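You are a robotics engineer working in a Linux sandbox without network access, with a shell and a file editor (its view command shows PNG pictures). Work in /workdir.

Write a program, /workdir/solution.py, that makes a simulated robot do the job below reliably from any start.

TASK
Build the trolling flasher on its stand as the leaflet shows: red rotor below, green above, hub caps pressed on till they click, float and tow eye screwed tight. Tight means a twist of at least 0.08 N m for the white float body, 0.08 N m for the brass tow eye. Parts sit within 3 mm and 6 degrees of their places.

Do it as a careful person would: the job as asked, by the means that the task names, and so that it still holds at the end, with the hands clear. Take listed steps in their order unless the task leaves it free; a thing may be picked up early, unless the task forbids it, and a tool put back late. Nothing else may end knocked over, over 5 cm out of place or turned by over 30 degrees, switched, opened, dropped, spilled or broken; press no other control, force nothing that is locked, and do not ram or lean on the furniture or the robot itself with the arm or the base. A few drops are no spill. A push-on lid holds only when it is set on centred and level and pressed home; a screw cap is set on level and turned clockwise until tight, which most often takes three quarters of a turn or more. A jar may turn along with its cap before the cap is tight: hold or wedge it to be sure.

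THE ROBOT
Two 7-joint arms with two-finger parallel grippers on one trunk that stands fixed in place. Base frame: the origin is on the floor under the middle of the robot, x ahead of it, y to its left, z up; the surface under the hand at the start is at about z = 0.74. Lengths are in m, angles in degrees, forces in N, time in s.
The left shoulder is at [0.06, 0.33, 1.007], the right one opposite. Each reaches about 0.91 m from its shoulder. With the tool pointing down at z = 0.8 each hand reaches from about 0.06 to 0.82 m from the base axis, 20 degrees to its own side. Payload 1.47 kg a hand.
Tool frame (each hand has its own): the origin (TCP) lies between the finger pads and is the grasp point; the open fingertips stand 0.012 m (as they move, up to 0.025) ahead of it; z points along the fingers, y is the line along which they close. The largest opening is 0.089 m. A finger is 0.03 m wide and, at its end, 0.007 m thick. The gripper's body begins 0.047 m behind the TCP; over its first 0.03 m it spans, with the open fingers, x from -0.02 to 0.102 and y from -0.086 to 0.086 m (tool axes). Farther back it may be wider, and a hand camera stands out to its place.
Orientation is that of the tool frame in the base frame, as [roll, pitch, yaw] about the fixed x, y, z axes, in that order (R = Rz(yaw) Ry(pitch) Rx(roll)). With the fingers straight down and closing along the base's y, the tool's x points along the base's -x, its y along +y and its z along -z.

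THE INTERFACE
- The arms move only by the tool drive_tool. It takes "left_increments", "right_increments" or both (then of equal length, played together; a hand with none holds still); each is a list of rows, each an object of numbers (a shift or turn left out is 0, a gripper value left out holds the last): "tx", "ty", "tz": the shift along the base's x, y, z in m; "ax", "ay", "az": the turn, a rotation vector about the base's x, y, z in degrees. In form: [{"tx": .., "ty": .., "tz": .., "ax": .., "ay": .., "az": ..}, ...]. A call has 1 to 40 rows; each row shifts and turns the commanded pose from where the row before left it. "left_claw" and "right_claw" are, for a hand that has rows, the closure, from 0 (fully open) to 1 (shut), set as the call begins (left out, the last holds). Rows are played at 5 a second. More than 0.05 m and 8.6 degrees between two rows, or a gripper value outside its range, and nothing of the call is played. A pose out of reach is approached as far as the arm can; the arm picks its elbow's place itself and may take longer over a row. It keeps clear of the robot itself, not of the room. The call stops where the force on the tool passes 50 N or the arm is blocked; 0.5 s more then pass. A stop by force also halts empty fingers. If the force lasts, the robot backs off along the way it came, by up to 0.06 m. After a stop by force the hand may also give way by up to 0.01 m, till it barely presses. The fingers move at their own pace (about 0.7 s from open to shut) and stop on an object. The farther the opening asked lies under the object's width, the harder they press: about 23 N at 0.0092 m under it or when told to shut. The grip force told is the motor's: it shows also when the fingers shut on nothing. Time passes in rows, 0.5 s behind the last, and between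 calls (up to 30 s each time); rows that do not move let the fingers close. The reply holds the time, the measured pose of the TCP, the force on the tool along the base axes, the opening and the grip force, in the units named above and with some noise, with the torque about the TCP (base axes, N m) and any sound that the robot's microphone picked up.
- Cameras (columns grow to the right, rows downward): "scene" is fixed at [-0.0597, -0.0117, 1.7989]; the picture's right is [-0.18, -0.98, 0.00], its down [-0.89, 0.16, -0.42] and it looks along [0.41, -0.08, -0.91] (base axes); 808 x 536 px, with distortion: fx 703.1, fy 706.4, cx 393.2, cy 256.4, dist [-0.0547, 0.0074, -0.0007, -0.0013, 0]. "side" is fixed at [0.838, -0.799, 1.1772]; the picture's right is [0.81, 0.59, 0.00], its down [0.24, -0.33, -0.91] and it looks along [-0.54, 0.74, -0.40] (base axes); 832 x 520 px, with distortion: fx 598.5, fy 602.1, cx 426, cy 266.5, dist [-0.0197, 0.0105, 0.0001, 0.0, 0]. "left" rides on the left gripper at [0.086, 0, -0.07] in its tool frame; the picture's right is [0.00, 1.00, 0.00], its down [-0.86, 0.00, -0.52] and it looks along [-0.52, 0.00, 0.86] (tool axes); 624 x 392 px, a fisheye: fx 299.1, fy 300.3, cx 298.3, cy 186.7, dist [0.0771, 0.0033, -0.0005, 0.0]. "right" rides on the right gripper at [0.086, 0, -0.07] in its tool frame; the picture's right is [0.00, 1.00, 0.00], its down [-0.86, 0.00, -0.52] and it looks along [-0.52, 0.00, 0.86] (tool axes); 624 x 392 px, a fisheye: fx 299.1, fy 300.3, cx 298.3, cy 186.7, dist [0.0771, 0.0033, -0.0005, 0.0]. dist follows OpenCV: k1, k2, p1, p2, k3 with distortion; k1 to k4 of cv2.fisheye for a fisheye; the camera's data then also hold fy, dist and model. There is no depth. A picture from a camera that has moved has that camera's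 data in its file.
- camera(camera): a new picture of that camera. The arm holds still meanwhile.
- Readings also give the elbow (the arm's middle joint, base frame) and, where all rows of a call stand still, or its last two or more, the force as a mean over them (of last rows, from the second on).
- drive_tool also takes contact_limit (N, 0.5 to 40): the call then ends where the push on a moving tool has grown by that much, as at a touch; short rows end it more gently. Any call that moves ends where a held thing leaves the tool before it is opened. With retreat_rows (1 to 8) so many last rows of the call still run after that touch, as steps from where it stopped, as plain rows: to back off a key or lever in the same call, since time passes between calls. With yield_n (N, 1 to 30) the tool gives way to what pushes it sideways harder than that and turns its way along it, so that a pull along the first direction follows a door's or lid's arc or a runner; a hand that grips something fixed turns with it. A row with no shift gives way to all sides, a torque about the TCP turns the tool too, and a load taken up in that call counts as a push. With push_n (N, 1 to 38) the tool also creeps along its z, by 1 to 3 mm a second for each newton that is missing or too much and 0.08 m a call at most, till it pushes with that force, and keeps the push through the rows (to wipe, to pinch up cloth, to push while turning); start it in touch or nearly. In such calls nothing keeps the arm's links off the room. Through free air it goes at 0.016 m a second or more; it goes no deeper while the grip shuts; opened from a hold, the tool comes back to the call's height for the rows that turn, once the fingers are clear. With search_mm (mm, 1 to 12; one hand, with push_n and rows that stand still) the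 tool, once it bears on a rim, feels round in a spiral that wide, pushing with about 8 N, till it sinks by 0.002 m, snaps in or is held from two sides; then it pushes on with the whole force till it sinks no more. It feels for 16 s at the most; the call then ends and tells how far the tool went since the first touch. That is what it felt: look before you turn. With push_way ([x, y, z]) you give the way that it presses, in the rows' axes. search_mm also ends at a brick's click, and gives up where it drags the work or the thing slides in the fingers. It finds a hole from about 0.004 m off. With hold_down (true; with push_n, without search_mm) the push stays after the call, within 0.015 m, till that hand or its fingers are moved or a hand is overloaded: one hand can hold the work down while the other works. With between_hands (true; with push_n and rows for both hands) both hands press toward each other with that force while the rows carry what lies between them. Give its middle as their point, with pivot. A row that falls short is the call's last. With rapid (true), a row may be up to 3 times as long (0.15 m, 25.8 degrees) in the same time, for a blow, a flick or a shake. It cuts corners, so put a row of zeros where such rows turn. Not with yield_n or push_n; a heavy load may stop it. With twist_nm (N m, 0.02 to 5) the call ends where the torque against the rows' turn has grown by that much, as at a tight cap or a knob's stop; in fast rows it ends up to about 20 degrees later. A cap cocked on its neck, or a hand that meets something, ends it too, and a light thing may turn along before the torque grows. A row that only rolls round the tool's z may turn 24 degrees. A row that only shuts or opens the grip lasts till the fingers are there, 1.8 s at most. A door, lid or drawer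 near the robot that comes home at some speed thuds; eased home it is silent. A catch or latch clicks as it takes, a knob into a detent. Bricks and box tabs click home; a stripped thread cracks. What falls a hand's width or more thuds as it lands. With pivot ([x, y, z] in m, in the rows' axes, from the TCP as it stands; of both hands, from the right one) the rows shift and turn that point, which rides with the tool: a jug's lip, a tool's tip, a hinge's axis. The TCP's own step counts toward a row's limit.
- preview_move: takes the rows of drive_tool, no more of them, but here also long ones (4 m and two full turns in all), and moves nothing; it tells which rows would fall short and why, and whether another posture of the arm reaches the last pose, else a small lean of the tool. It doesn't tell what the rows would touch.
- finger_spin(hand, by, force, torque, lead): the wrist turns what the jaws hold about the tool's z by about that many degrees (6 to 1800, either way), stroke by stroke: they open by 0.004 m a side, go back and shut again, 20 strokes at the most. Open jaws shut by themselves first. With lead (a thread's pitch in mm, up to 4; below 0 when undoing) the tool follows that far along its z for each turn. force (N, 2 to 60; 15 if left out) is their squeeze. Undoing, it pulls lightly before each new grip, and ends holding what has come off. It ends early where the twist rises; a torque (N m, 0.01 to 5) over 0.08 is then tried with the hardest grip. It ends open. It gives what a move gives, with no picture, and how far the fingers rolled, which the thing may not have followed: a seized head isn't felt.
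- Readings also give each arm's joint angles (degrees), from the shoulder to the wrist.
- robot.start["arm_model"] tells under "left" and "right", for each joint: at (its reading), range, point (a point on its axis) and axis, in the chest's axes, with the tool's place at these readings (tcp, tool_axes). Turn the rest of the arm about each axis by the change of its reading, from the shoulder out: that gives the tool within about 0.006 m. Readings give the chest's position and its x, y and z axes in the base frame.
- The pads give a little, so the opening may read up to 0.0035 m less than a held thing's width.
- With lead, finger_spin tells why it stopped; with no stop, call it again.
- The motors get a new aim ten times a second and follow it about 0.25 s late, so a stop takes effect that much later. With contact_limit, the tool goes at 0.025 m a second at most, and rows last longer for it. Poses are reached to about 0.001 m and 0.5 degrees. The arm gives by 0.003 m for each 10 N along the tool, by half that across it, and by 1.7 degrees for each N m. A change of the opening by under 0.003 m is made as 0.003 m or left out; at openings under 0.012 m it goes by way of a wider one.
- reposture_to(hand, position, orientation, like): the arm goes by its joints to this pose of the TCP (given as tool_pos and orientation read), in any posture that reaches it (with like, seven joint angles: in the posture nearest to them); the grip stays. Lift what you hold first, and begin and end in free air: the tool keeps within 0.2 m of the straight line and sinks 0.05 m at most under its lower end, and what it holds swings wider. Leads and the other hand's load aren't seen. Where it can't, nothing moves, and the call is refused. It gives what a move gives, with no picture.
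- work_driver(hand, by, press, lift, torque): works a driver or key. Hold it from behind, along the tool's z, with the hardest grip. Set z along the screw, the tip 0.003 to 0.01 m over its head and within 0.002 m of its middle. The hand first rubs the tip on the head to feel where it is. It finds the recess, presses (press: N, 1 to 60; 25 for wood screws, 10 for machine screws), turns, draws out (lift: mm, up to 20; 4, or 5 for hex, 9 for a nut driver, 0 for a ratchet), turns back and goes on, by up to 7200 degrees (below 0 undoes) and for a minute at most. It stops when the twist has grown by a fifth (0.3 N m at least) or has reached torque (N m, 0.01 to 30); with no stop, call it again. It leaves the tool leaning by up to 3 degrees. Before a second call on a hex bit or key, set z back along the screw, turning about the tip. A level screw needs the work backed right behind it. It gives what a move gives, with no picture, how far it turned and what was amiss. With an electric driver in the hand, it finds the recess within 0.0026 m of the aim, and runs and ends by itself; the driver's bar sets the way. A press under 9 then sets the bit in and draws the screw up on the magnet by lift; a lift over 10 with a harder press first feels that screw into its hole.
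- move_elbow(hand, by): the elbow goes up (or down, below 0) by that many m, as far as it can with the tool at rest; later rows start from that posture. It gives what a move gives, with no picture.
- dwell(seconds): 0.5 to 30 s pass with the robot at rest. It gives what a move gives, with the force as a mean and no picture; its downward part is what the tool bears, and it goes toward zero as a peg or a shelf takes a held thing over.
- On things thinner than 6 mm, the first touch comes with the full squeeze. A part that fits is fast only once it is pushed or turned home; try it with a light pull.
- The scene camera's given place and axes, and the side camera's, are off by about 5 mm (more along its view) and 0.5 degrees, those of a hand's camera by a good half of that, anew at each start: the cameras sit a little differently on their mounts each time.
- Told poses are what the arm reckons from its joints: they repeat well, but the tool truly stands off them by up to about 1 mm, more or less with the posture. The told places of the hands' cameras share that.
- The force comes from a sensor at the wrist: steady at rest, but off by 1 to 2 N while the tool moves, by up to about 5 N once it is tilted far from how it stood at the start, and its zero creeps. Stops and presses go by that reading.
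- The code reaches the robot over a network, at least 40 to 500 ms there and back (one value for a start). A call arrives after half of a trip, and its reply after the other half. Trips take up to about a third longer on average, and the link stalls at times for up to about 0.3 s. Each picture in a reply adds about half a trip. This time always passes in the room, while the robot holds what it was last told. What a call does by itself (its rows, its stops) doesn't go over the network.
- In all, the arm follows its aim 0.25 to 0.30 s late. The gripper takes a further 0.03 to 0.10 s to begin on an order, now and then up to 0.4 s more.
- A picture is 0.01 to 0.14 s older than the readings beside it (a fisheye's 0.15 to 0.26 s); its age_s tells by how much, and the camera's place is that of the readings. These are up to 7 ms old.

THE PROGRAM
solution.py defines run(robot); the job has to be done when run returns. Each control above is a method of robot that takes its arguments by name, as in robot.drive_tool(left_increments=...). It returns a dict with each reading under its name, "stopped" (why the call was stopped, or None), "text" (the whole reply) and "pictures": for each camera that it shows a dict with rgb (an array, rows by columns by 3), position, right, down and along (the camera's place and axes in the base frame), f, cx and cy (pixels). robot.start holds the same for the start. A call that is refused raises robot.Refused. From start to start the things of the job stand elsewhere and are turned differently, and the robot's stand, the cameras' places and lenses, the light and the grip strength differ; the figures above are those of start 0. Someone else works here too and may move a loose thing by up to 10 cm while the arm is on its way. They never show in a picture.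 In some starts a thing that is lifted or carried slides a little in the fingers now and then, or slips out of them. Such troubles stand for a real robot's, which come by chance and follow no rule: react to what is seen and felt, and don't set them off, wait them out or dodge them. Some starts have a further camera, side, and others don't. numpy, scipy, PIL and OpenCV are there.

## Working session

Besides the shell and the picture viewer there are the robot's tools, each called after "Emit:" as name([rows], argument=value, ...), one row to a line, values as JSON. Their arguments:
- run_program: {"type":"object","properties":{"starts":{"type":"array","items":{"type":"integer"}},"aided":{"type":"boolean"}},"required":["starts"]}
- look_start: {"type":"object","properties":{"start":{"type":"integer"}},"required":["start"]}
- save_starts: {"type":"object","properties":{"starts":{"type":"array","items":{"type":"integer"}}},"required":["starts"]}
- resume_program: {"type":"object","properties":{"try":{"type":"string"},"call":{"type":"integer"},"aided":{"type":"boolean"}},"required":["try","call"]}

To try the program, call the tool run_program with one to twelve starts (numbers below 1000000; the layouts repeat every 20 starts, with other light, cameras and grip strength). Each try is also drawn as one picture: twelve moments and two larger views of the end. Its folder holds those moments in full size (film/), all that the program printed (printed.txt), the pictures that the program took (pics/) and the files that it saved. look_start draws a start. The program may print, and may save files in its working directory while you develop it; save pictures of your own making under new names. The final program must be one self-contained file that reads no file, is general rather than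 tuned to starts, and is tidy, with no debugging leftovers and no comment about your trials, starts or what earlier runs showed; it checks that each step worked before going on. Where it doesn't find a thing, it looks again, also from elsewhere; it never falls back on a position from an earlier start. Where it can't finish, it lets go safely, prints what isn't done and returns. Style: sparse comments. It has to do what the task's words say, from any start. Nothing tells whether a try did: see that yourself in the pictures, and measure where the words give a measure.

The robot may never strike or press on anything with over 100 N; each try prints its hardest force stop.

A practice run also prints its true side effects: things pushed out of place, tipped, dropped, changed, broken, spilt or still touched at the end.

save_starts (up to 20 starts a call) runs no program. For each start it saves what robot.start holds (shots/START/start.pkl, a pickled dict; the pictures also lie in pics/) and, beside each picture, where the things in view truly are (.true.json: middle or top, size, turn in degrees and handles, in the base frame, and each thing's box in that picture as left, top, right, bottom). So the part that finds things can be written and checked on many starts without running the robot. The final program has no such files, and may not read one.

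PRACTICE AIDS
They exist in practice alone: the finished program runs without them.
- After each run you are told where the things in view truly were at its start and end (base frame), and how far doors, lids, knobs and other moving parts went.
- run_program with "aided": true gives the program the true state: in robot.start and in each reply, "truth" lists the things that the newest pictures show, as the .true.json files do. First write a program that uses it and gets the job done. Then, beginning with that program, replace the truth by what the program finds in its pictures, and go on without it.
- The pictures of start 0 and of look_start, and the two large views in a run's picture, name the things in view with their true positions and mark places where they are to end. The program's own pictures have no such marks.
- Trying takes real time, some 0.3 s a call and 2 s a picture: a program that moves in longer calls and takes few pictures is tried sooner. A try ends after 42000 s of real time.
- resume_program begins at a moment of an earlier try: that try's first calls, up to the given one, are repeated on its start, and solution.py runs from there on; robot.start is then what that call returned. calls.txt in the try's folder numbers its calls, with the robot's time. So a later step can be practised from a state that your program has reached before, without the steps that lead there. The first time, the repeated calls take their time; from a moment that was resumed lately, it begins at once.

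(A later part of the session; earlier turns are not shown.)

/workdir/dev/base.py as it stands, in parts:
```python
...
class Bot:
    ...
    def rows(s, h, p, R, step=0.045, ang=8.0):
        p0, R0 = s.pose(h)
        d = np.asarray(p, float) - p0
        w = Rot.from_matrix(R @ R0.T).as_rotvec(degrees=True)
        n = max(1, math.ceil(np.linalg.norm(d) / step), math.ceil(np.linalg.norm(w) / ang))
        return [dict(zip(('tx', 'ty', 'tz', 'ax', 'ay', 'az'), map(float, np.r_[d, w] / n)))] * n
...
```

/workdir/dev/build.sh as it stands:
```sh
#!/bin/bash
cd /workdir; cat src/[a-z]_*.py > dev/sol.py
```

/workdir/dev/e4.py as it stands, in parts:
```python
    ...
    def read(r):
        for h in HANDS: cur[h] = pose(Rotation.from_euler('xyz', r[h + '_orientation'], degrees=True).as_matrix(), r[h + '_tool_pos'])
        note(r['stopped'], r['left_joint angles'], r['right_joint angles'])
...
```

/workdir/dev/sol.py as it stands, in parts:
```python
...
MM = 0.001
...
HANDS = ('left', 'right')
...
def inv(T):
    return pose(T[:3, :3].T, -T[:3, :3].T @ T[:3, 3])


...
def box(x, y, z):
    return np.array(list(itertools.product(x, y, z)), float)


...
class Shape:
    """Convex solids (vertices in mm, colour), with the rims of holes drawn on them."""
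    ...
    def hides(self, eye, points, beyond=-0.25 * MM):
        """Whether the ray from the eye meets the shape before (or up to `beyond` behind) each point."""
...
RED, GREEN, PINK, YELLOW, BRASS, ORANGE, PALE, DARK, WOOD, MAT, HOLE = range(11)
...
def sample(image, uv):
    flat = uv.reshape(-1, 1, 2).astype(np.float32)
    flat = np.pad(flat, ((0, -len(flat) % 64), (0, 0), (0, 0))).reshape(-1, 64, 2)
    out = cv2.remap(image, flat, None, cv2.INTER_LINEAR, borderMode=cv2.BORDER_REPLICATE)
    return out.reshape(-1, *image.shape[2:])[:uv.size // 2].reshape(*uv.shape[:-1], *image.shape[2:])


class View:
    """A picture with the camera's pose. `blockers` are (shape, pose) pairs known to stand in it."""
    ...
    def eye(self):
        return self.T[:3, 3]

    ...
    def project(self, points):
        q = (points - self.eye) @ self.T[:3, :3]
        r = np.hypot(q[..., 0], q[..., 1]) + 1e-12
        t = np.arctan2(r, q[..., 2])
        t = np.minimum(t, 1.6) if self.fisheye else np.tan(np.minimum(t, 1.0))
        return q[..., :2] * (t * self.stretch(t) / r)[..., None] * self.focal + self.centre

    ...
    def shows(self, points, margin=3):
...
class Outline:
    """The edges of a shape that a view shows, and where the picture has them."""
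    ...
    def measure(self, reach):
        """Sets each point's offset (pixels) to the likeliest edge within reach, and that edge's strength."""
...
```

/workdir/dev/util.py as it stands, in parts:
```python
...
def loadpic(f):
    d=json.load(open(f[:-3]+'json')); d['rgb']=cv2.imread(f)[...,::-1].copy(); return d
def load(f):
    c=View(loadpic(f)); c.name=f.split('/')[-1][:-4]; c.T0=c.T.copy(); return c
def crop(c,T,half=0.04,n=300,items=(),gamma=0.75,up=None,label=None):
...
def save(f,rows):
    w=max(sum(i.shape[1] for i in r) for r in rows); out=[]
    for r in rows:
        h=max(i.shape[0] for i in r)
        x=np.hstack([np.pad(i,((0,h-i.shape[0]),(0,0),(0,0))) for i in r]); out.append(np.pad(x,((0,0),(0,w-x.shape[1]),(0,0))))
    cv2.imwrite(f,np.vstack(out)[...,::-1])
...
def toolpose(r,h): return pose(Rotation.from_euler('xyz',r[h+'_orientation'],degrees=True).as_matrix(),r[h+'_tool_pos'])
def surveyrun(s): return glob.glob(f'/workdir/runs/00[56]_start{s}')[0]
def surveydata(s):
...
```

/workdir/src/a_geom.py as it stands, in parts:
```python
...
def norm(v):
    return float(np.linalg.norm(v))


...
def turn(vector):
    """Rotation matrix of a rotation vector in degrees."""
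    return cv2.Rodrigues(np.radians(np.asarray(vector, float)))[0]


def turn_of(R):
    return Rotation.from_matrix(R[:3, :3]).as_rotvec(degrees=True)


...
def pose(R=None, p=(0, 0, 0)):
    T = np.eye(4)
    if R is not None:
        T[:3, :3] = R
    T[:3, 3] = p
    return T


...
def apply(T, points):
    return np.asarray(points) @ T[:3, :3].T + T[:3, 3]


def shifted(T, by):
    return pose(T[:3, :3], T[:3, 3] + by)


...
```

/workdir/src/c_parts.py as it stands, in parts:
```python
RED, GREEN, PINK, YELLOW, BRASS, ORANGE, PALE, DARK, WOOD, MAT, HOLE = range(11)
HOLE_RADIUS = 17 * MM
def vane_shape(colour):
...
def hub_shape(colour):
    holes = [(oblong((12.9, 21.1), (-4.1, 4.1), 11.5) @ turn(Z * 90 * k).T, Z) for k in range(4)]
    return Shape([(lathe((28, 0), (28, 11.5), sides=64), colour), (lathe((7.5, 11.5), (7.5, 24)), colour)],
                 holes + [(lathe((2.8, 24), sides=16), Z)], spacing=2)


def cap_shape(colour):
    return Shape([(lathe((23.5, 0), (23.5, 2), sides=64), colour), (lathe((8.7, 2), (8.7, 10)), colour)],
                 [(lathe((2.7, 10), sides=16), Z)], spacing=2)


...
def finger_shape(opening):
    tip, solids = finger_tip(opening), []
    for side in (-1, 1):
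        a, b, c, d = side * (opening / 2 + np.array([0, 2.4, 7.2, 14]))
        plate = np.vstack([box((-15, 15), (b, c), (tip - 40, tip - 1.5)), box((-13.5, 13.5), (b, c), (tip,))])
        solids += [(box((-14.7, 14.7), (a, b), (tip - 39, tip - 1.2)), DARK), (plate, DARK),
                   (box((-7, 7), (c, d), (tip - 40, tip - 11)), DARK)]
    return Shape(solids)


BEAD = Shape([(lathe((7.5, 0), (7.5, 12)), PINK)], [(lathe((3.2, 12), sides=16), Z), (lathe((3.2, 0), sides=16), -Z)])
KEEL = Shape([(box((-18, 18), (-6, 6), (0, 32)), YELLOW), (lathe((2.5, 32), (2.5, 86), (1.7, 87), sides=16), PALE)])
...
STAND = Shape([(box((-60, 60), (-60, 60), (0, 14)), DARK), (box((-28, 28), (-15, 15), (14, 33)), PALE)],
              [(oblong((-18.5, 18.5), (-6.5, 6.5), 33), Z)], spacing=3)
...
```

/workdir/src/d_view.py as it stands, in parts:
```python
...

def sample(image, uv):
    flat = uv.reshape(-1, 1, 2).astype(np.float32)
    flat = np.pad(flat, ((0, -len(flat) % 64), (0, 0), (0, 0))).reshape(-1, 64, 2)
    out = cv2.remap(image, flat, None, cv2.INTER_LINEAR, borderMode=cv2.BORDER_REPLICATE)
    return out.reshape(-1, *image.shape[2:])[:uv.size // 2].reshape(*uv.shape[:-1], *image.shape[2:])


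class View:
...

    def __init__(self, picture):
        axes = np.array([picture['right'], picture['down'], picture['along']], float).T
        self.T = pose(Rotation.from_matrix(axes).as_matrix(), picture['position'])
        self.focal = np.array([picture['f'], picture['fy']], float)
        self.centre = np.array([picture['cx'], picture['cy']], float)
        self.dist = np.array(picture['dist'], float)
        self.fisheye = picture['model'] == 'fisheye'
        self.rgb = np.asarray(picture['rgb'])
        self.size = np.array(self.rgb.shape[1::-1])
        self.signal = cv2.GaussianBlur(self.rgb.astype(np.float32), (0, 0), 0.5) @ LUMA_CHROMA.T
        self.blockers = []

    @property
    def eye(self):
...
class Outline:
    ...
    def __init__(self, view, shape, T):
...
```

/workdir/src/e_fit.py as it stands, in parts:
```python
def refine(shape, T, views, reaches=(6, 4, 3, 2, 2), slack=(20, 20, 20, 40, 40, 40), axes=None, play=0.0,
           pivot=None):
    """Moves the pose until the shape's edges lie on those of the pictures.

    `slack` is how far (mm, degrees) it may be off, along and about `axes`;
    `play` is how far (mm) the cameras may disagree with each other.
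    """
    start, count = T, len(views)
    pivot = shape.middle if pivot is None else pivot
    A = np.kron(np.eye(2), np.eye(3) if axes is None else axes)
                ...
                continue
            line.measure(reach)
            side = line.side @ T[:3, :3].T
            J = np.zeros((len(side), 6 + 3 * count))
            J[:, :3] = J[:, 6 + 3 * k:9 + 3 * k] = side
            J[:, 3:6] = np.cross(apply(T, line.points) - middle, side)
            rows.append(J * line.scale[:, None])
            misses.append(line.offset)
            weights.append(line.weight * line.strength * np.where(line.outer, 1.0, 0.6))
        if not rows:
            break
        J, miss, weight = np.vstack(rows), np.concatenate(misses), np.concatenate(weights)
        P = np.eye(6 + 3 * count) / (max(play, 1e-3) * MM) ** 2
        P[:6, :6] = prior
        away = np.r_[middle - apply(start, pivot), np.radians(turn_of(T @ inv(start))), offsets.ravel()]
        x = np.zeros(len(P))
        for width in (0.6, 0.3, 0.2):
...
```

View /workdir/tmp/a.png

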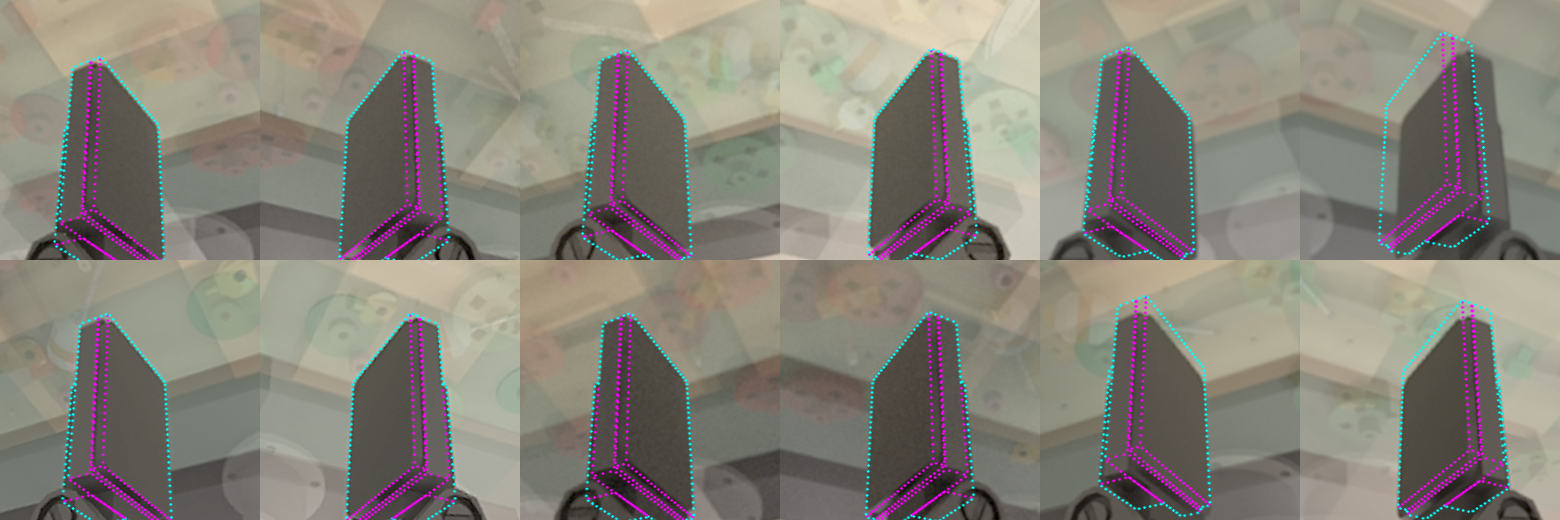

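```bash
cd /workdir; cat > tmp/c2.py <<'EOF'
import sys; sys.path.insert(0,'dev')
from util import *
MOUNT=pose(Rotation.from_euler('xyz',[-31.14,0,90],degrees=True).as_matrix(),[0.0863,0,-0.0705])
for run in ('runs/004_start5',):
  for t in pickle.load(open(run+'/log.pkl','rb')):
    if t[0]!='pic':
        if 'left_tool_pos' in t[1]: last=t
        continue
    h=t[1]; d=dict(t[2]); d['rgb']=np.zeros((4,4,3),np.uint8)
    if 'last' in dir(): 
        Tc=View(d).T@inv(MOUNT); Tr=toolpose(last[1],h); print(h,last[0],(Tr[:3,3]-Tc[:3,3])/MM,turn_of(Tr@inv(Tc)),d['age_s'])
for s in (0,1,2):
    D,_=surveydata(s)
    for h in HANDS: print(h,np.array([(T[:3,3]-(View(p).T@inv(MOUNT))[:3,3])/MM for p,T,o in D[h]]).round(1).ravel())
EOF
python tmp/c2.py; python -c "
import json;print(json.load(open('/workdir/runs/005_start0/pics/006_left.json')))"
```

```text
left wait [-0.21  1.01  0.2 ] [ 0.05 -0.01  0.04] 0.206
right wait [ 0.08  0.57 -0.1 ] [ 0.05 -0.05  0.04] 0.231
left s2 n=3 [-0.4   0.88  0.3 ] [ 0.02 -0.02  0.02] 0.219
left wait [-0.39  1.16  0.39] [ 0.01 -0.03  0.03] 0.23
right wait [-0.26  0.36 -0.27] [ 0.04 -0.03  0.04] 0.258
left s3 n=1 [-0.2   0.92  0.5 ] [-0.02 -0.02  0.01] 0.216
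right s3 n=1 [-0.02  0.55 -0.1 ] [ 0.04 -0.05  0.05] 0.244
right side n=14 [ 0.19  0.15 -0.63] [0.06 0.02 0.05] 0.237
left side n=14 [-0.1   1.05  0.18] [0.04 0.02 0.03] 0.218
right fingers n=4 [ 0.15  0.13 -0.59] [-0.01 -0.02  0.03] 0.227
left fingers n=4 [-0.61  1.    0.07] [ 0.02 -0.02  0.01] 0.231
right wait [ 0.15  0.13 -0.59] [-0.01 -0.02  0.03] 0.256
left wait [-0.6   1.    0.17] [ 0.02 -0.02 -0.01] 0.216
right wait [ 0.15  0.13 -0.59] [-0.01 -0.02  0.03] 0.227
left wait [-0.6   1.    0.17] [ 0.02 -0.02 -0.  ] 0.231
right wait [ 0.15  0.13 -0.59] [-0.01 -0.02  0.03] 0.236
left wait [-0.6   1.    0.17] [ 0.02 -0.02 -0.01] 0.23
right wait [ 0.15  0.13 -0.59] [-0.01 -0.02  0.03] 0.235
left wait [-0.6   1.    0.17] [ 0.02 -0.02 -0.01] 0.229
right wait [ 0.15  0.13 -0.59] [-0.01 -0.01  0.03] 0.24
left wait [-0.6   1.    0.17] [ 0.02 -0.02 -0.  ] 0.224
right fingers n=2 [ 0.15  0.13 -0.59] [-0.01 -0.01  0.03] 0.246
left [ 1.1 -0.1  0.2  1.3 -0.2  0.3  0.3  0.  -0.3  1.2  0.1 -0.   1.4 -0.3  0.5  1.3 -0.   0.   1.2  0.2  0.3]
right [ 0.5 -0.8 -0.3  0.5  0.1  0.1  0.1 -0.7 -0.8  0.4 -0.4 -0.3  0.7 -0.6 -0.2  0.6 -0.7 -0.4  0.1 -0.6 -0.3]
left [ 0.7  0.6  0.   0.4  0.3  0.4  0.4  0.4  0.1  0.6  0.3  0.   0.7  0.1  0.3  0.6  0.3 -0.   0.5  0.4  0.1]
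right [ 0.3  0.2 -0.2  0.3  0.1  0.1  0.3 -0.  -0.1  0.4 -0.4 -0.   0.4 -0.1 -0.1  0.5  0.   0.   0.1  0.1 -0.2]
left [-0.9 -0.7  0.3 -0.9 -0.4  0.2 -1.  -0.5  0.4 -1.2 -0.4  0.3 -0.9 -0.3 -0.  -1.2 -0.4  0.2 -1.  -0.8  0.2]
right [-0.7  0.3 -0.6 -0.7  0.9  0.1 -0.5  0.2 -0.2 -0.7  0.3  0.1 -0.5 -0.2 -0.3 -0.9 -0.6 -0.3 -0.7  0.4 -0.2]
{'position': [0.507, 0.3083, 1.0303], 'right': [0.001, -1.0, 0.0003], 'down': [-0.9604, -0.0009, 0.2788], 'along': [-0.2788, -0.0006, -0.9604], 'f': 299.1, 'cx': 298.3, 'cy': 186.7, 'fy': 300.3, 'dist': [0.0771, 0.0033, -0.0005, 0.0], 'model': 'fisheye', 'age_s': 0.221}
```

```bash
cd /workdir; python - <<'EOF'
import re
s=open('src/e_fit.py').read()
s=s.replace("""           pivot=None):""","""           pivot=None, inner=0.6):""").replace("np.where(line.outer, 1.0, 0.6)","np.where(line.outer, 1.0, inner)")
s+='''
MOUNT = pose(Rotation.from_euler('xyz', [-31.14, 0, 90], degrees=True).as_matrix(), [0.0863, 0, -0.0705])
KNUCKLES = Shape([(box((-20, 20), (-90, 90), (-47, -21)), DARK)], spacing=20)


def calibrate(pictures, opening):
    """Where a hand's camera truly sits in the tool frame, from the open fingers in its pictures."""
    view = View(dict(pictures[0], rgb=np.mean([p['rgb'] for p in pictures], 0)))
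    view.T, view.blockers = MOUNT, [(KNUCKLES, np.eye(4))]
    fingers = finger_shape(opening)
    line = Outline(view, fingers, np.eye(4))
    points, across = line.points[line.outer][::2], line.across[line.outer][::2]
    best = np.zeros(3)
    for step, probe in ((2 * MM, 4), (0.5 * MM, 1.5)):
        shifts = best + step * box(*[range(-4, 5)] * 3)
        uv = view.project(points + shifts[:, None])
        contrast = sample(view.signal, uv + probe * across)[..., 0] - sample(view.signal, uv - probe * across)[..., 0]
        best = shifts[contrast.clip(-5, 15).mean(1).argmax()]
    T = refine(fingers, pose(None, best), [view], (3, 2, 2, 1.5), (3, 3, 3, 0.25, 0.25, 0.25), pivot=view.eye, inner=0)[0]
    return inv(T) @ MOUNT


'''
open('src/e_fit.py','w').write(s)
EOF
dev/build.sh; cat > tmp/c1.py <<'EOF'
import sys; sys.path.insert(0,'dev')
from util import *
A=[];M={};rows=[]
for s in range(20):
    D,truth=surveydata(s)
    for h in HANDS:
        t=time.time(); P=[d[0] for d in D[h][1:]]; m=calibrate(P,88.8); t=time.time()-t; M[s,h]=m
        m2=calibrate(P[:1],88.8)
        v=View(dict(P[0],rgb=np.mean([p['rgb'] for p in P],0))); v.T=m; v.blockers=[(KNUCKLES,np.eye(4))]
        l=Outline(v,finger_shape(88.8),np.eye(4)); l.measure(1.5); w=l.strength*l.weight*l.outer
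        A.append(np.r_[(m[:3,3]-MOUNT[:3,3])/MM,turn_of(m@inv(MOUNT)),(m2@inv(m))[:3,3]/MM,np.sqrt((w*l.offset**2).sum()/w.sum()),(w*l.offset).sum()/w.sum(),w.sum()/(l.weight*l.outer).sum(),t])
        if s in (7,13): v.rgb=v.rgb.astype(np.uint8); rows.append(crop(v,[0,0.047,0],0.024,390,[(finger_shape(88.8),np.eye(4))],0.5))
A=np.array(A); print(A.mean(0),A.std(0),A.min(0),A.max(0),sep='\n'); pickle.dump(M,open('tmp/mounts.pkl','wb')); save('tmp/a.png',[rows])
EOF
python tmp/c1.py
```

```text
[-0.78 -0.29  1.16 -0.04  0.02  0.02  0.02  0.01  0.03  0.37  0.03  0.94  0.02]
[2.62 1.63 2.75 0.12 0.02 0.09 0.03 0.02 0.06 0.09 0.05 0.02 0.  ]
[-5.78 -3.8  -3.54 -0.35 -0.02 -0.25 -0.05 -0.02 -0.06  0.21 -0.1   0.87  0.02]
[3.96 3.   8.11 0.34 0.13 0.26 0.07 0.08 0.31 0.51 0.13 0.97 0.04]
```

View /workdir/tmp/a.png

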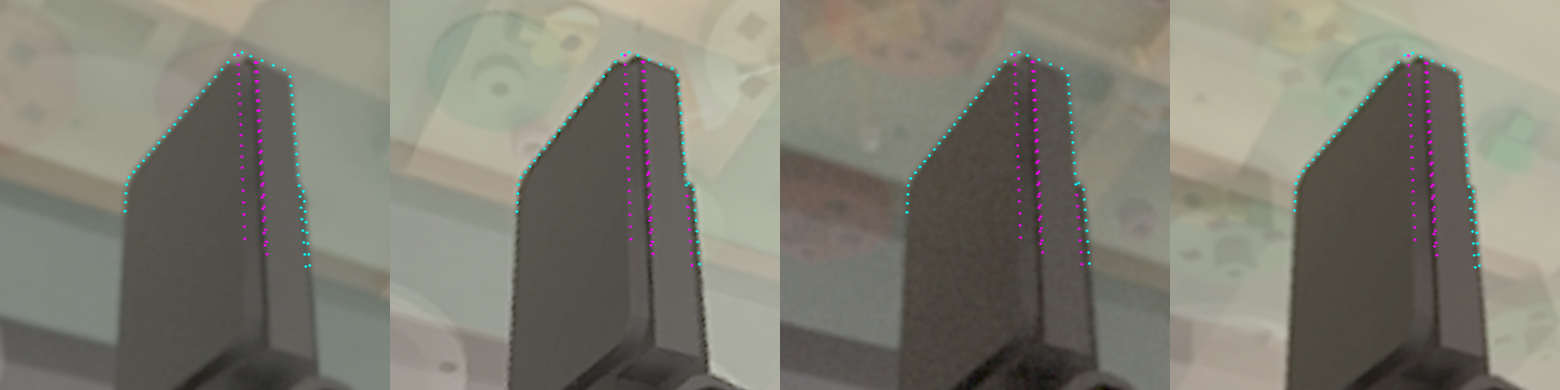

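```bash
cd /workdir; python - <<'EOF'
s=open('src/c_parts.py').read()
s=s.replace("""        plate = np.vstack([box((-15, 15), (b, c), (tip - 40, tip - 1.5)), box((-13.5, 13.5), (b, c), (tip,))])
        solids += [(box((-14.7, 14.7), (a, b), (tip - 39, tip - 1.2)), DARK), (plate, DARK),
                   (box((-7, 7), (c, d), (tip - 40, tip - 11)), DARK)]""","""        for half, y, end in ((14.7, (a, b), tip - 1.2), (15, (b, c), tip)):
            solids.append((np.vstack([box((-half, half), y, (tip - 40, end - 1.5)), box((-13.3, 13.3), y, (end,))]), DARK))
        solids.append((box((-7, 7), (c, d), (tip - 40, tip - 11)), DARK))""")
open('src/c_parts.py','w').write(s)
EOF
dev/build.sh; python tmp/c1.py
cat >> dev/util.py <<'EOF'
def surveyviews(s):
    D,truth=surveydata(s); M=pickle.load(open('/workdir/tmp/mounts.pkl','rb')); V=[]
    for h in HANDS:
        for p,T,o in D[h][1:]:
            v=View(p); tool=v.T@inv(MOUNT); v.T=tool@M[s,h]; v.blockers=[(finger_shape(88.8),tool),(KNUCKLES,tool)]; v.hand=h; v.name=p['file'].split('/')[-1][:-4]; V.append(v)
    return V,truth
EOF
cat > tmp/c3.py <<'EOF'
import sys; sys.path.insert(0,'dev')
from util import *
SH={'red rotor hub':hub_shape(RED),'green rotor hub':hub_shape(GREEN),'red hub cap':cap_shape(RED),'red leaf vane':vane_shape(RED),'green leaf vane':vane_shape(GREEN),'pink spacer bead':BEAD,'yellow keel weight':KEEL,'rigging stand':STAND}
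S={};E={}
for s in range(20):
    V,truth=surveyviews(s)
    for t in truth:
        if t['tilt']>1: continue
        sh=SH[t['name']]; R=turn(Z*t['yaw']); T0=pose(R,t['centre']-R@sh.middle)
        W=[v for v in V if v.shows(np.array([t['centre']]),30)[0] and norm(v.eye-t['centre'])<0.37]
        if len(W)<2: continue
        T,off=refine(sh,T0,W,(3,3,2,2),slack=(2,2,1,2,2,2),play=1)
        E.setdefault(t['name'],[]).append(np.r_[R.T@(T[:3,3]-T0[:3,3])/MM,off.std(0)/MM])
        for v,o in zip(W,off):
            Tv=shifted(T,o); eye=apply(inv(Tv),v.eye); k=(((eye-sh.skin)*sh.normal).sum(1)>0.05)&~sh.hides(eye,sh.skin)&v.shows(apply(Tv,sh.skin))
            l=Outline(v,sh,Tv); uv=v.project(apply(Tv,sh.skin[k]))
            if not len(uv) or not len(l.uv): continue
            far=np.linalg.norm(uv[:,None]-l.uv[l.outer|(l.colour==HOLE)],axis=2).min(1)>1.5
            for c,p in zip(sh.skin_colour[k][far],sample(v.rgb,uv[far]) if far.any() else []): S.setdefault(c,[]).append(np.r_[p,s,v.hand=='left'])
    for v in V:
        rng=np.random.default_rng(0); uv=rng.uniform([60,10],[560,240],(600,2)); p=sample(v.rgb,uv).astype(float)
        for q in p:
            if q[1]>q[0]*1.02 and q[1]<q[0]*1.45: S.setdefault(MAT,[]).append(np.r_[q,s,v.hand=='left'])
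            elif q[0]>1.25*q[2] and q[1]>0.65*q[0] and q[1]>1.12*q[2]: S.setdefault(WOOD,[]).append(np.r_[q,s,v.hand=='left'])
for k,e in E.items(): print(k,len(e),np.mean(e,0),np.std(e,0)[:3])
S={k:np.array(v) for k,v in S.items()}; pickle.dump(S,open('tmp/samples.pkl','wb'))
def lc(p): l=np.log(p[:,:3]+8); return np.c_[l[:,0]-l[:,1],l[:,2]-l[:,1],l[:,1]]
ims=[]
col={RED:(255,0,0),GREEN:(0,255,0),PINK:(255,100,255),YELLOW:(255,255,0),PALE:(255,255,255),DARK:(80,80,255),WOOD:(200,120,40),MAT:(0,130,130)}
for mode in (0,1):
    im=np.zeros((700,780,3),np.uint8)
    for g in np.arange(-1.5,2,0.25): cv2.line(im,(int((g+1.1)*280),0),(int((g+1.1)*280),700),(90,90,90) if g==0 else (40,40,40)); cv2.line(im,(0,int((0.6-g)*330)),(780,int((0.6-g)*330)),(90,90,90) if g==0 else (40,40,40))
    ref={(s,h):np.median(lc(S[MAT][(S[MAT][:,3]==s)&(S[MAT][:,4]==h)]),0) for s in range(20) for h in (0,1)}
    R=np.array(list(ref.values())); m=R.mean(0)
    if mode: print('mat',m,R.std(0),R.min(0),R.max(0))
    for c in (MAT,WOOD,DARK,PALE,RED,GREEN,PINK,YELLOW):
        P=S[c][np.random.default_rng(0).permutation(len(S[c]))[:6000]]; x=lc(P)
        if mode: x=x-np.array([ref[s,h] for s,h in P[:,3:].astype(int)])+m; print(c,np.percentile(x,[2,10,50,90,98],axis=0).T.ravel())
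        for a,b,_ in x: cv2.circle(im,(int((a+1.1)*280),int((0.6-b)*330)),0,col[c])
    ims.append(im)
save('tmp/a.png',[ims])
EOF
python tmp/c3.py
```

```text
[-0.78 -0.29  1.15 -0.04  0.03  0.01  0.02  0.01  0.02  0.41  0.05  0.97  0.02]
[2.63 1.62 2.75 0.12 0.03 0.1  0.03 0.02 0.04 0.09 0.05 0.02 0.  ]
[-5.79 -3.79 -3.54 -0.36 -0.01 -0.25 -0.05 -0.02 -0.05  0.26 -0.06  0.91  0.01]
[3.95 2.95 8.11 0.34 0.14 0.27 0.07 0.07 0.12 0.57 0.14 1.   0.04]
rigging stand 20 [ 0.04 -0.15 -1.68  0.59  0.86  0.5 ] [0.77 0.91 0.61]
yellow keel weight 17 [-0.01 -0.03 -0.58  0.41  0.37  0.25] [0.68 0.92 0.25]
pink spacer bead 56 [-0.14 -0.01 -0.7   0.39  0.38  0.2 ] [0.78 0.7  0.37]
red leaf vane 45 [ 0.37  0.55 -1.53  0.34  0.37  0.19] [0.83 0.63 0.3 ]
green rotor hub 12 [-0.31  0.35  0.51  0.25  0.22  0.22] [0.86 0.75 0.23]
green leaf vane 39 [-0.11  0.41 -0.84  0.34  0.4   0.24] [0.77 0.95 0.34]
red hub cap 20 [-0.69 -0.38 -1.46  0.27  0.4   0.31] [0.61 0.67 0.42]
red rotor hub 11 [-0.12  0.22 -0.11  0.16  0.25  0.27] [0.78 0.91 0.45]/workdir/tmp/c3.py:27: RuntimeWarning: divide by zero encountered in log
  def lc(p): l=np.log(p[:,:3]+8); return np.c_[l[:,0]-l[:,1],l[:,2]-l[:,1],l[:,1]]
Traceback (most recent call last):
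  File "/workdir/tmp/c3.py", line 39, in <module>
    for a,b,_ in x: cv2.circle(im,(int((a+1.1)*280),int((0.6-b)*330)),0,col[c])
                                   ~~~^^^^^^^^^^^^^
OverflowError: cannot convert float infinity to integer
```

View /workdir/tmp/a.png

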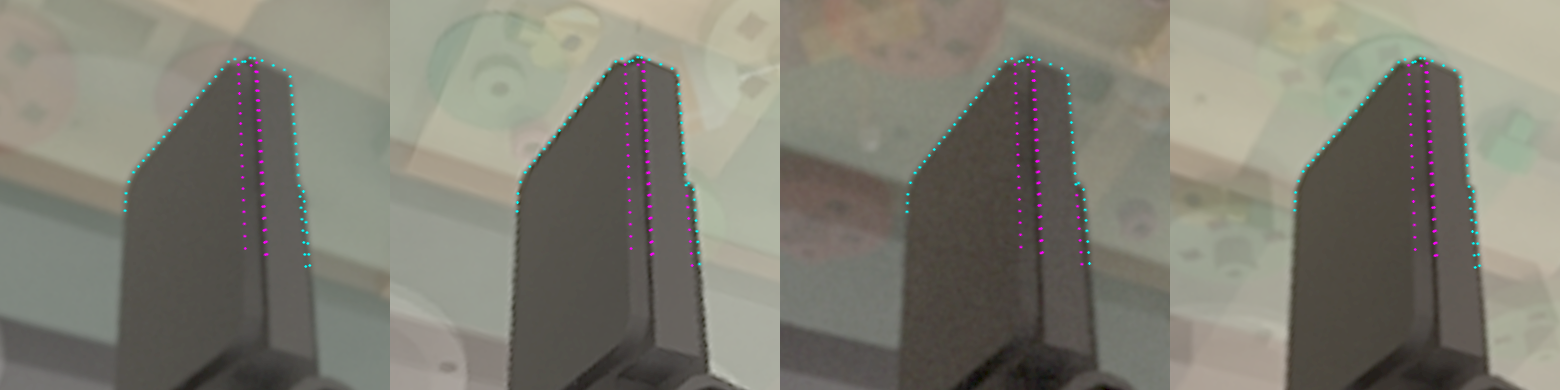

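```bash
cd /workdir; sed -i 's/S={k:np.array(v) for/S={k:np.array(v,float) for/' tmp/c3.py; sed -i 's/m=calibrate(P,88.8)/m=calibrate(P,89.6)/; s/calibrate(P\[:1\],88.8)/calibrate(P[:1],89.6)/; s/finger_shape(88.8)/finger_shape(89.6)/g' tmp/c1.py; python tmp/c1.py | head -2; python tmp/c3.py
```

```text
[-0.2  -0.28  0.1  -0.03  0.03  0.01  0.02  0.01  0.02  0.44  0.07  0.97  0.02]
[2.64 1.63 2.78 0.12 0.02 0.09 0.03 0.01 0.05 0.09 0.05 0.02 0.  ]
rigging stand 20 [ 0.06 -0.15 -0.83  0.59  0.85  0.49] [0.75 0.83 0.59]
yellow keel weight 17 [ 0.03 -0.01  0.11  0.42  0.48  0.26] [0.65 0.91 0.27]
pink spacer bead 56 [-0.18 -0.01 -0.39  0.36  0.29  0.17] [0.77 0.75 0.29]
red leaf vane 45 [ 0.6   0.59 -0.89  0.37  0.49  0.2 ] [0.84 0.63 0.34]
green rotor hub 12 [-0.28  0.38  1.15  0.26  0.23  0.22] [0.95 0.74 0.3 ]
green leaf vane 39 [ 0.14  0.45 -0.13  0.38  0.51  0.26] [0.78 0.95 0.35]
red hub cap 20 [-0.74 -0.27 -0.84  0.32  0.52  0.33] [0.61 0.69 0.43]
red rotor hub 11 [-0.    0.25  0.45  0.17  0.22  0.25] [0.82 0.96 0.39]
mat [-0.14 -0.16  4.58] [0.03 0.03 0.14] [-0.23 -0.22  4.34] [-0.09 -0.1   4.89]
9 [-0.18 -0.16 -0.14 -0.11 -0.05 -0.21 -0.18 -0.16 -0.14 -0.12  3.89  4.23  4.58  4.75  4.85]
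8 [ 0.06  0.12  0.22  0.26  0.29 -0.51 -0.39 -0.34 -0.16 -0.12  3.92  4.33  4.79  5.02  5.12]
7 [-0.03  0.    0.03  0.05  0.07 -0.11 -0.07 -0.03 -0.    0.01  3.42  3.65  4.01  4.38  4.73]
6 [ 0.02  0.06  0.12  0.14  0.19 -0.36 -0.17 -0.15 -0.08 -0.02  3.71  4.33  4.63  4.86  5.03]
0 [ 0.53  0.83  1.12  1.46  1.64 -0.57 -0.38 -0.15 -0.08 -0.05  2.94  3.34  3.9   4.19  4.46]
1 [-1.18 -1.12 -0.68 -0.3  -0.09 -1.12 -0.96 -0.67 -0.38 -0.29  3.68  3.97  4.5   4.98  5.14]
2 [ 0.39  0.56  0.73  0.88  1.46 -0.2  -0.07  0.16  0.24  0.45  2.54  3.51  4.18  4.61  4.78]
3 [ 0.13  0.18  0.23  0.29  0.32 -1.65 -1.46 -1.1  -0.67 -0.45  3.88  4.12  4.48  5.04  5.16]
```

View /workdir/tmp/a.png

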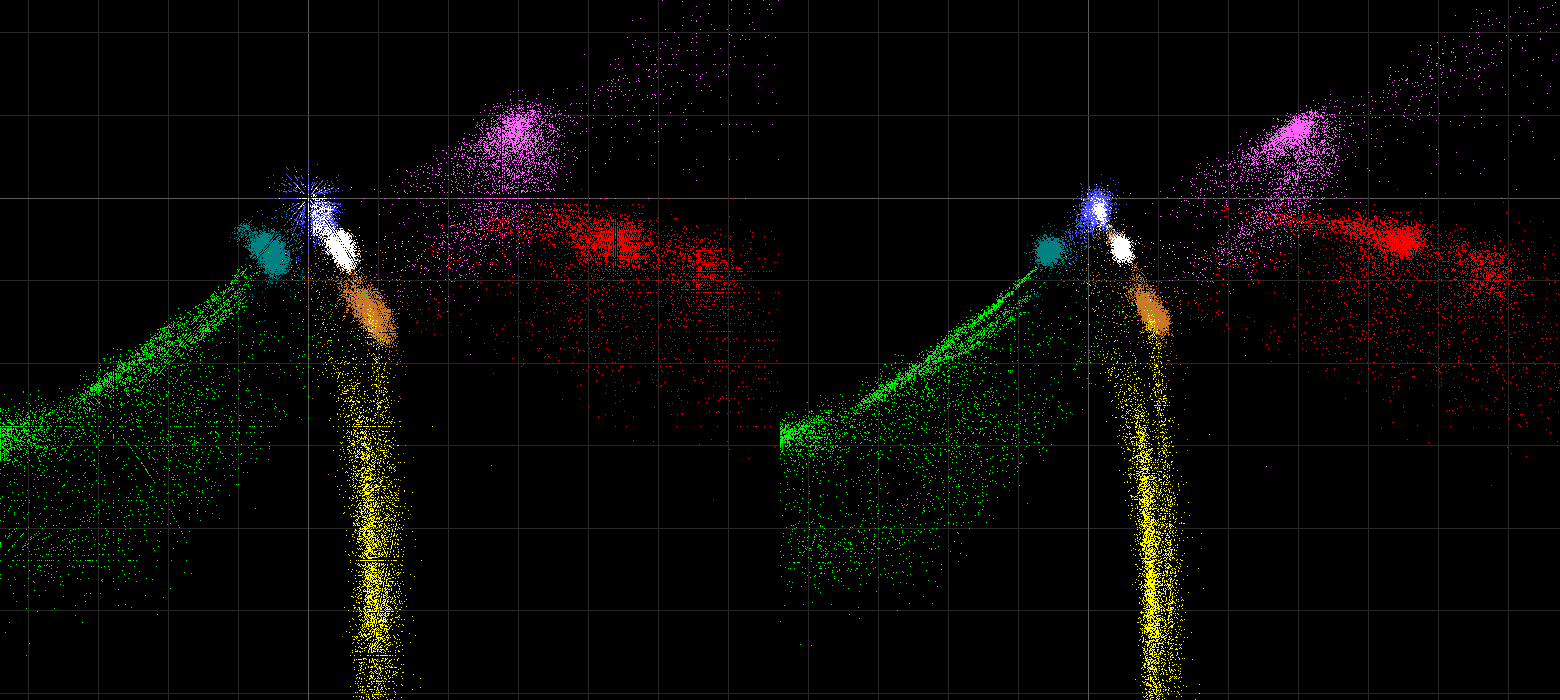

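```bash
cd /workdir; python - <<'EOF'
s=open('src/d_view.py').read()
s=s.replace('''def sample(image, uv):''','''# Colours as lines in the plane of log(red / green) and log(blue / green), with the mat's colour as the reference.
MAT_TINT = np.array([-0.14, -0.16, 4.58], np.float32)
TINTS = {MAT: [(-0.16, -0.16), (-0.1, -0.16)],
         PALE: [(0.02, -0.02), (0.12, -0.15)],
         WOOD: [(0.18, -0.3), (0.28, -0.43)],
         GREEN: [(-0.27, -0.3), (-1.2, -0.75), (-0.6, -1.2), (-0.2, -0.45)],
         RED: [(0.6, -0.12), (1.6, -0.25), (1.4, -0.7), (0.75, -0.25)],
         PINK: [(0.38, 0.02), (0.8, 0.22), (1.5, 0.55)],
         YELLOW: [(0.15, -0.7), (0.2, -1.7)],
         BRASS: [(0.33, -0.68), (0.48, -1.5)],
         ORANGE: [(0.5, -0.5), (0.8, -0.9)]}


def tint_table():
    grid = np.stack(np.meshgrid(*[(np.arange(256) - 128) / 64] * 2, indexing='ij'), -1)
    far = np.full((256, 256, HOLE + 1), 99.0)
    for colour, line in TINTS.items():
        for a, b in itertools.pairwise(np.array(line)):
            s = np.clip((grid - a) @ (b - a) / norm(b - a) ** 2, 0, 1)
            far[..., colour] = np.minimum(far[..., colour], np.linalg.norm(grid - a - s[..., None] * (b - a), axis=2))
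    share = np.exp((far.min(2, keepdims=True) - far) / 0.025)
    return (share / share.sum(2, keepdims=True)).astype(np.float32)


TINT_TABLE = tint_table()


def tints(rgb):
    log = np.log(cv2.GaussianBlur(rgb.astype(np.float32), (0, 0), 0.6) + 8)
    return np.dstack([log[..., 0] - log[..., 1], log[..., 2] - log[..., 1], log[..., 1]])


def colour_cast(pictures):
    t = np.vstack([tints(p['rgb'])[::4, ::4].reshape(-1, 3) for p in pictures])
    mat = (t[:, 0] < -0.04) & (t[:, 0] > -0.35) & (np.abs(t[:, 1] + 0.16) < 0.15) & (t[:, 2] > 3.8)
    return np.median(t[mat], 0) - MAT_TINT if mat.sum() > 200 else np.zeros(3, np.float32)


def sample(image, uv):''')
s=s.replace("def __init__(self, picture):","def __init__(self, picture, cast=0.0):")
s=s.replace("""        self.blockers = []

    @property""","""        self.cast, self.blockers = cast, []

    @functools.cached_property
    def shares(self):
        \"\"\"For each pixel, how far it belongs to each colour.\"\"\"
        t = tints(self.rgb) - self.cast
        i = np.clip(t[..., :2] * 64 + 128.5, 0, 255).astype(np.uint8)
        shares = TINT_TABLE[i[..., 0], i[..., 1]]
        dark = np.clip((4.35 - t[..., 2]) / 0.4, 0, 1)
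        shares[..., DARK] = shares[..., PALE] * dark
        shares[..., PALE] *= np.clip((t[..., 2] - 3.6) / 0.4, 0, 1)
        return shares

    @property""")
open('src/d_view.py','w').write(s)
s=open('dev/util.py').read()
s=s.replace("""        for p,T,o in D[h][1:]:
            v=View(p);""","""        cast=colour_cast([d[0] for d in D[h][1:]])
        for p,T,o in D[h][1:]:
            v=View(p,cast);""")
s+='''
PAL=np.array([(255,0,0),(0,255,0),(255,100,255),(255,255,0),(0,120,255),(255,150,0),(230,230,230),(40,40,40),(110,80,40),(0,70,70),(0,0,0)],np.float32)
def labels(v):
    s=v.shares; return (s@PAL/np.maximum(s.sum(2,keepdims=True),1)).astype(np.uint8)
'''
open('dev/util.py','w').write(s)
EOF
dev/build.sh; cat > tmp/c4.py <<'EOF'
import sys; sys.path.insert(0,'dev')
from util import *
rows=[]
for s,k in ((8,7),(3,7),(15,7),(6,3)):
    V,_=surveyviews(s); v=V[k]; t=time.time(); v.shares; print(time.time()-t,v.cast)
    rows.append([cv2.resize(x[:300,100:],None,fx=1.45,fy=1.45) for x in (v.rgb,labels(v))])
save('tmp/a.png',rows)
EOF
python tmp/c4.py
```

```text
0.009448051452636719 [ 0.03 -0.06  0.1 ]
0.007869958877563477 [-0.01  0.01  0.09]
0.007692575454711914 [0.01 0.   0.08]
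0.00790858268737793 [-0.01  0.03 -0.13]
```

View /workdir/tmp/a.png

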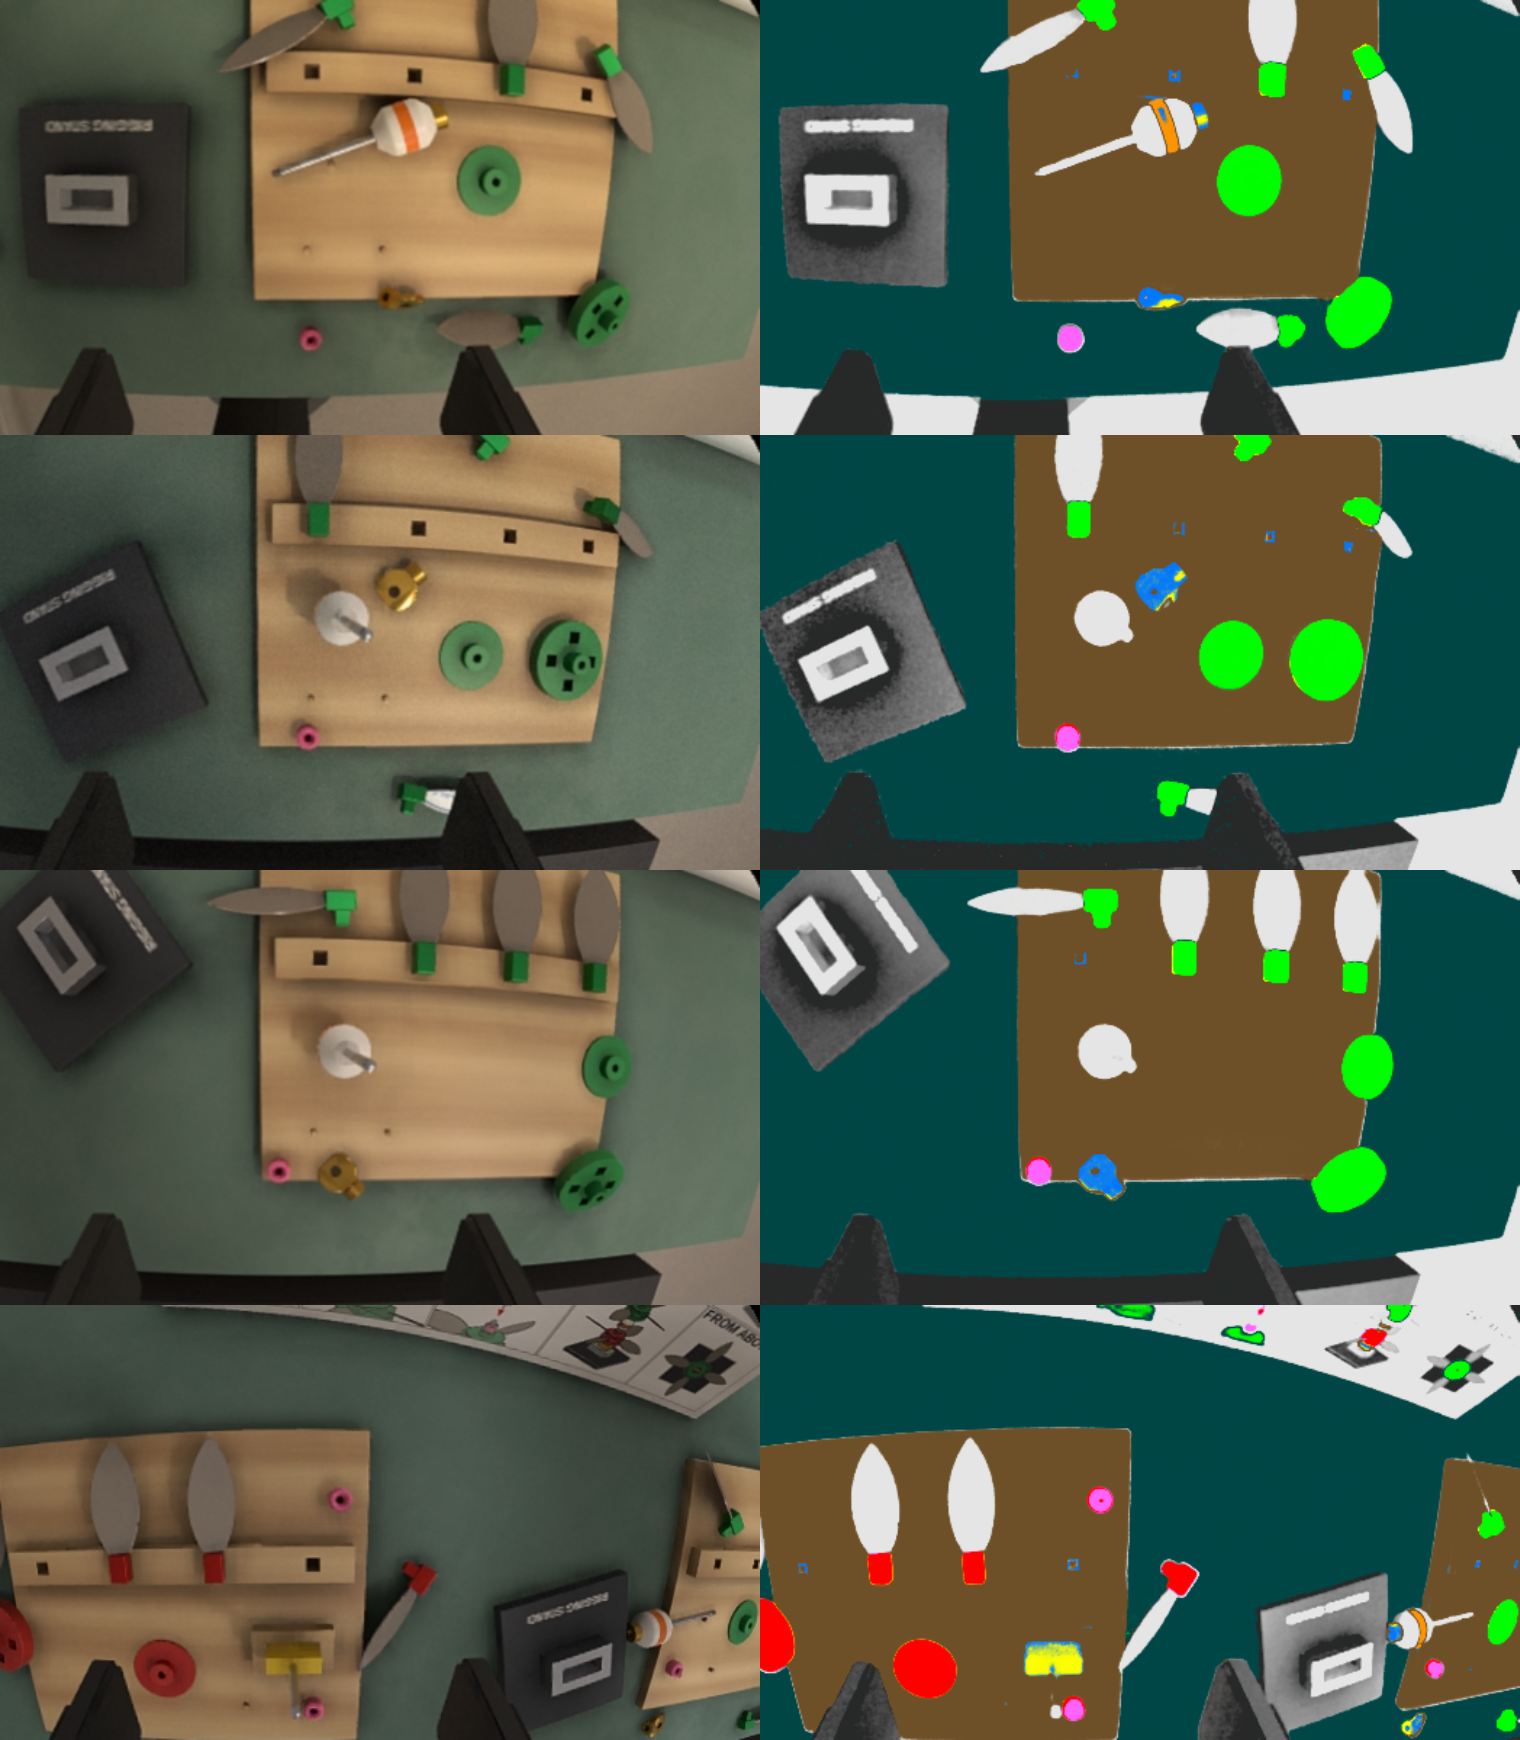

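```bash
cd /workdir; python - <<'EOF'
s=open('src/d_view.py').read()
s=s.replace("""         YELLOW: [(0.15, -0.7), (0.2, -1.7)],
         BRASS: [(0.33, -0.68), (0.48, -1.5)],
""","""         GOLD: [(0.15, -0.7), (0.2, -1.7), (0.48, -1.5), (0.33, -0.7)],
""").replace("""        dark = np.clip((4.35 - t[..., 2]) / 0.4, 0, 1)
        shares[..., DARK] = shares[..., PALE] * dark
        shares[..., PALE] *= np.clip((t[..., 2] - 3.6) / 0.4, 0, 1)
""","""        shares[..., PALE] = shares[..., GREY] * np.clip((t[..., 2] - 3.6) / 0.4, 0, 1)
""").replace("PALE: [(0.02","GREY: [(0.02")
open('src/d_view.py','w').write(s)
s=open('src/c_parts.py').read()
s=s.replace("RED, GREEN, PINK, YELLOW, BRASS, ORANGE, PALE, DARK, WOOD, MAT, HOLE = range(11)","RED, GREEN, PINK, GOLD, ORANGE, PALE, GREY, WOOD, MAT, HOLE = range(10)").replace("YELLOW","GOLD").replace("BRASS","GOLD").replace("DARK","GREY")
open('src/c_parts.py','w').write(s)
s=open('src/e_fit.py').read().replace("DARK","GREY"); open('src/e_fit.py','w').write(s)
s=open('dev/util.py').read().replace("(255,255,0),(0,120,255),(255,150,0),(230,230,230),(40,40,40)","(255,255,0),(255,150,0),(190,190,190),(50,50,50)").replace("return (s@PAL/np.maximum(s.sum(2,keepdims=True),1)).astype","return (s@PAL).clip(0,255).astype"); open('dev/util.py','w').write(s)
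EOF
dev/build.sh; cat > tmp/c5.py <<'EOF'
import sys; sys.path.insert(0,'dev')
from util import *
ims=[]
xs,ys=np.meshgrid(np.arange(1.0,0.1,-0.004),np.arange(0.85,-0.75,-0.004),indexing='ij'); G=np.stack([xs,ys,np.full_like(xs,0.745)],-1).reshape(-1,3)
for s in range(20):
    V,_=surveyviews(s); r=surveyrun(s)
    for f in sorted(glob.glob(r+'/pics/*scene.png')): p=loadpic(f); V.append(View(p,colour_cast([p])))
    acc=np.zeros((len(G),10)); n=np.zeros(len(G)); ground=np.zeros((len(G),2))
    for v in V:
        b,v.blockers=v.blockers,[]; ok=v.shows(G)&(np.linalg.norm(G-v.eye,axis=1)<(0.5 if v.fisheye else 9))
        uv=v.project(G[ok]).round().astype(int); sh=v.shares[uv[:,1],uv[:,0]]; acc[ok]+=sh; n[ok]+=1; ground[ok]=np.maximum(ground[ok],sh[:,[MAT,WOOD]])
    im=(acc/np.maximum(n,1)[:,None])@PAL; im[ground[:,0]>0.5]=(0,90,90); im[acc[:,WOOD]>0.4*n]=(130,90,40)
    ims.append(im.clip(0,255).astype(np.uint8).reshape(*xs.shape,3))
save('tmp/a.png',[ims[i:i+4] for i in range(0,20,4)])
EOF
python tmp/c5.py
```

```text
(no output)
```

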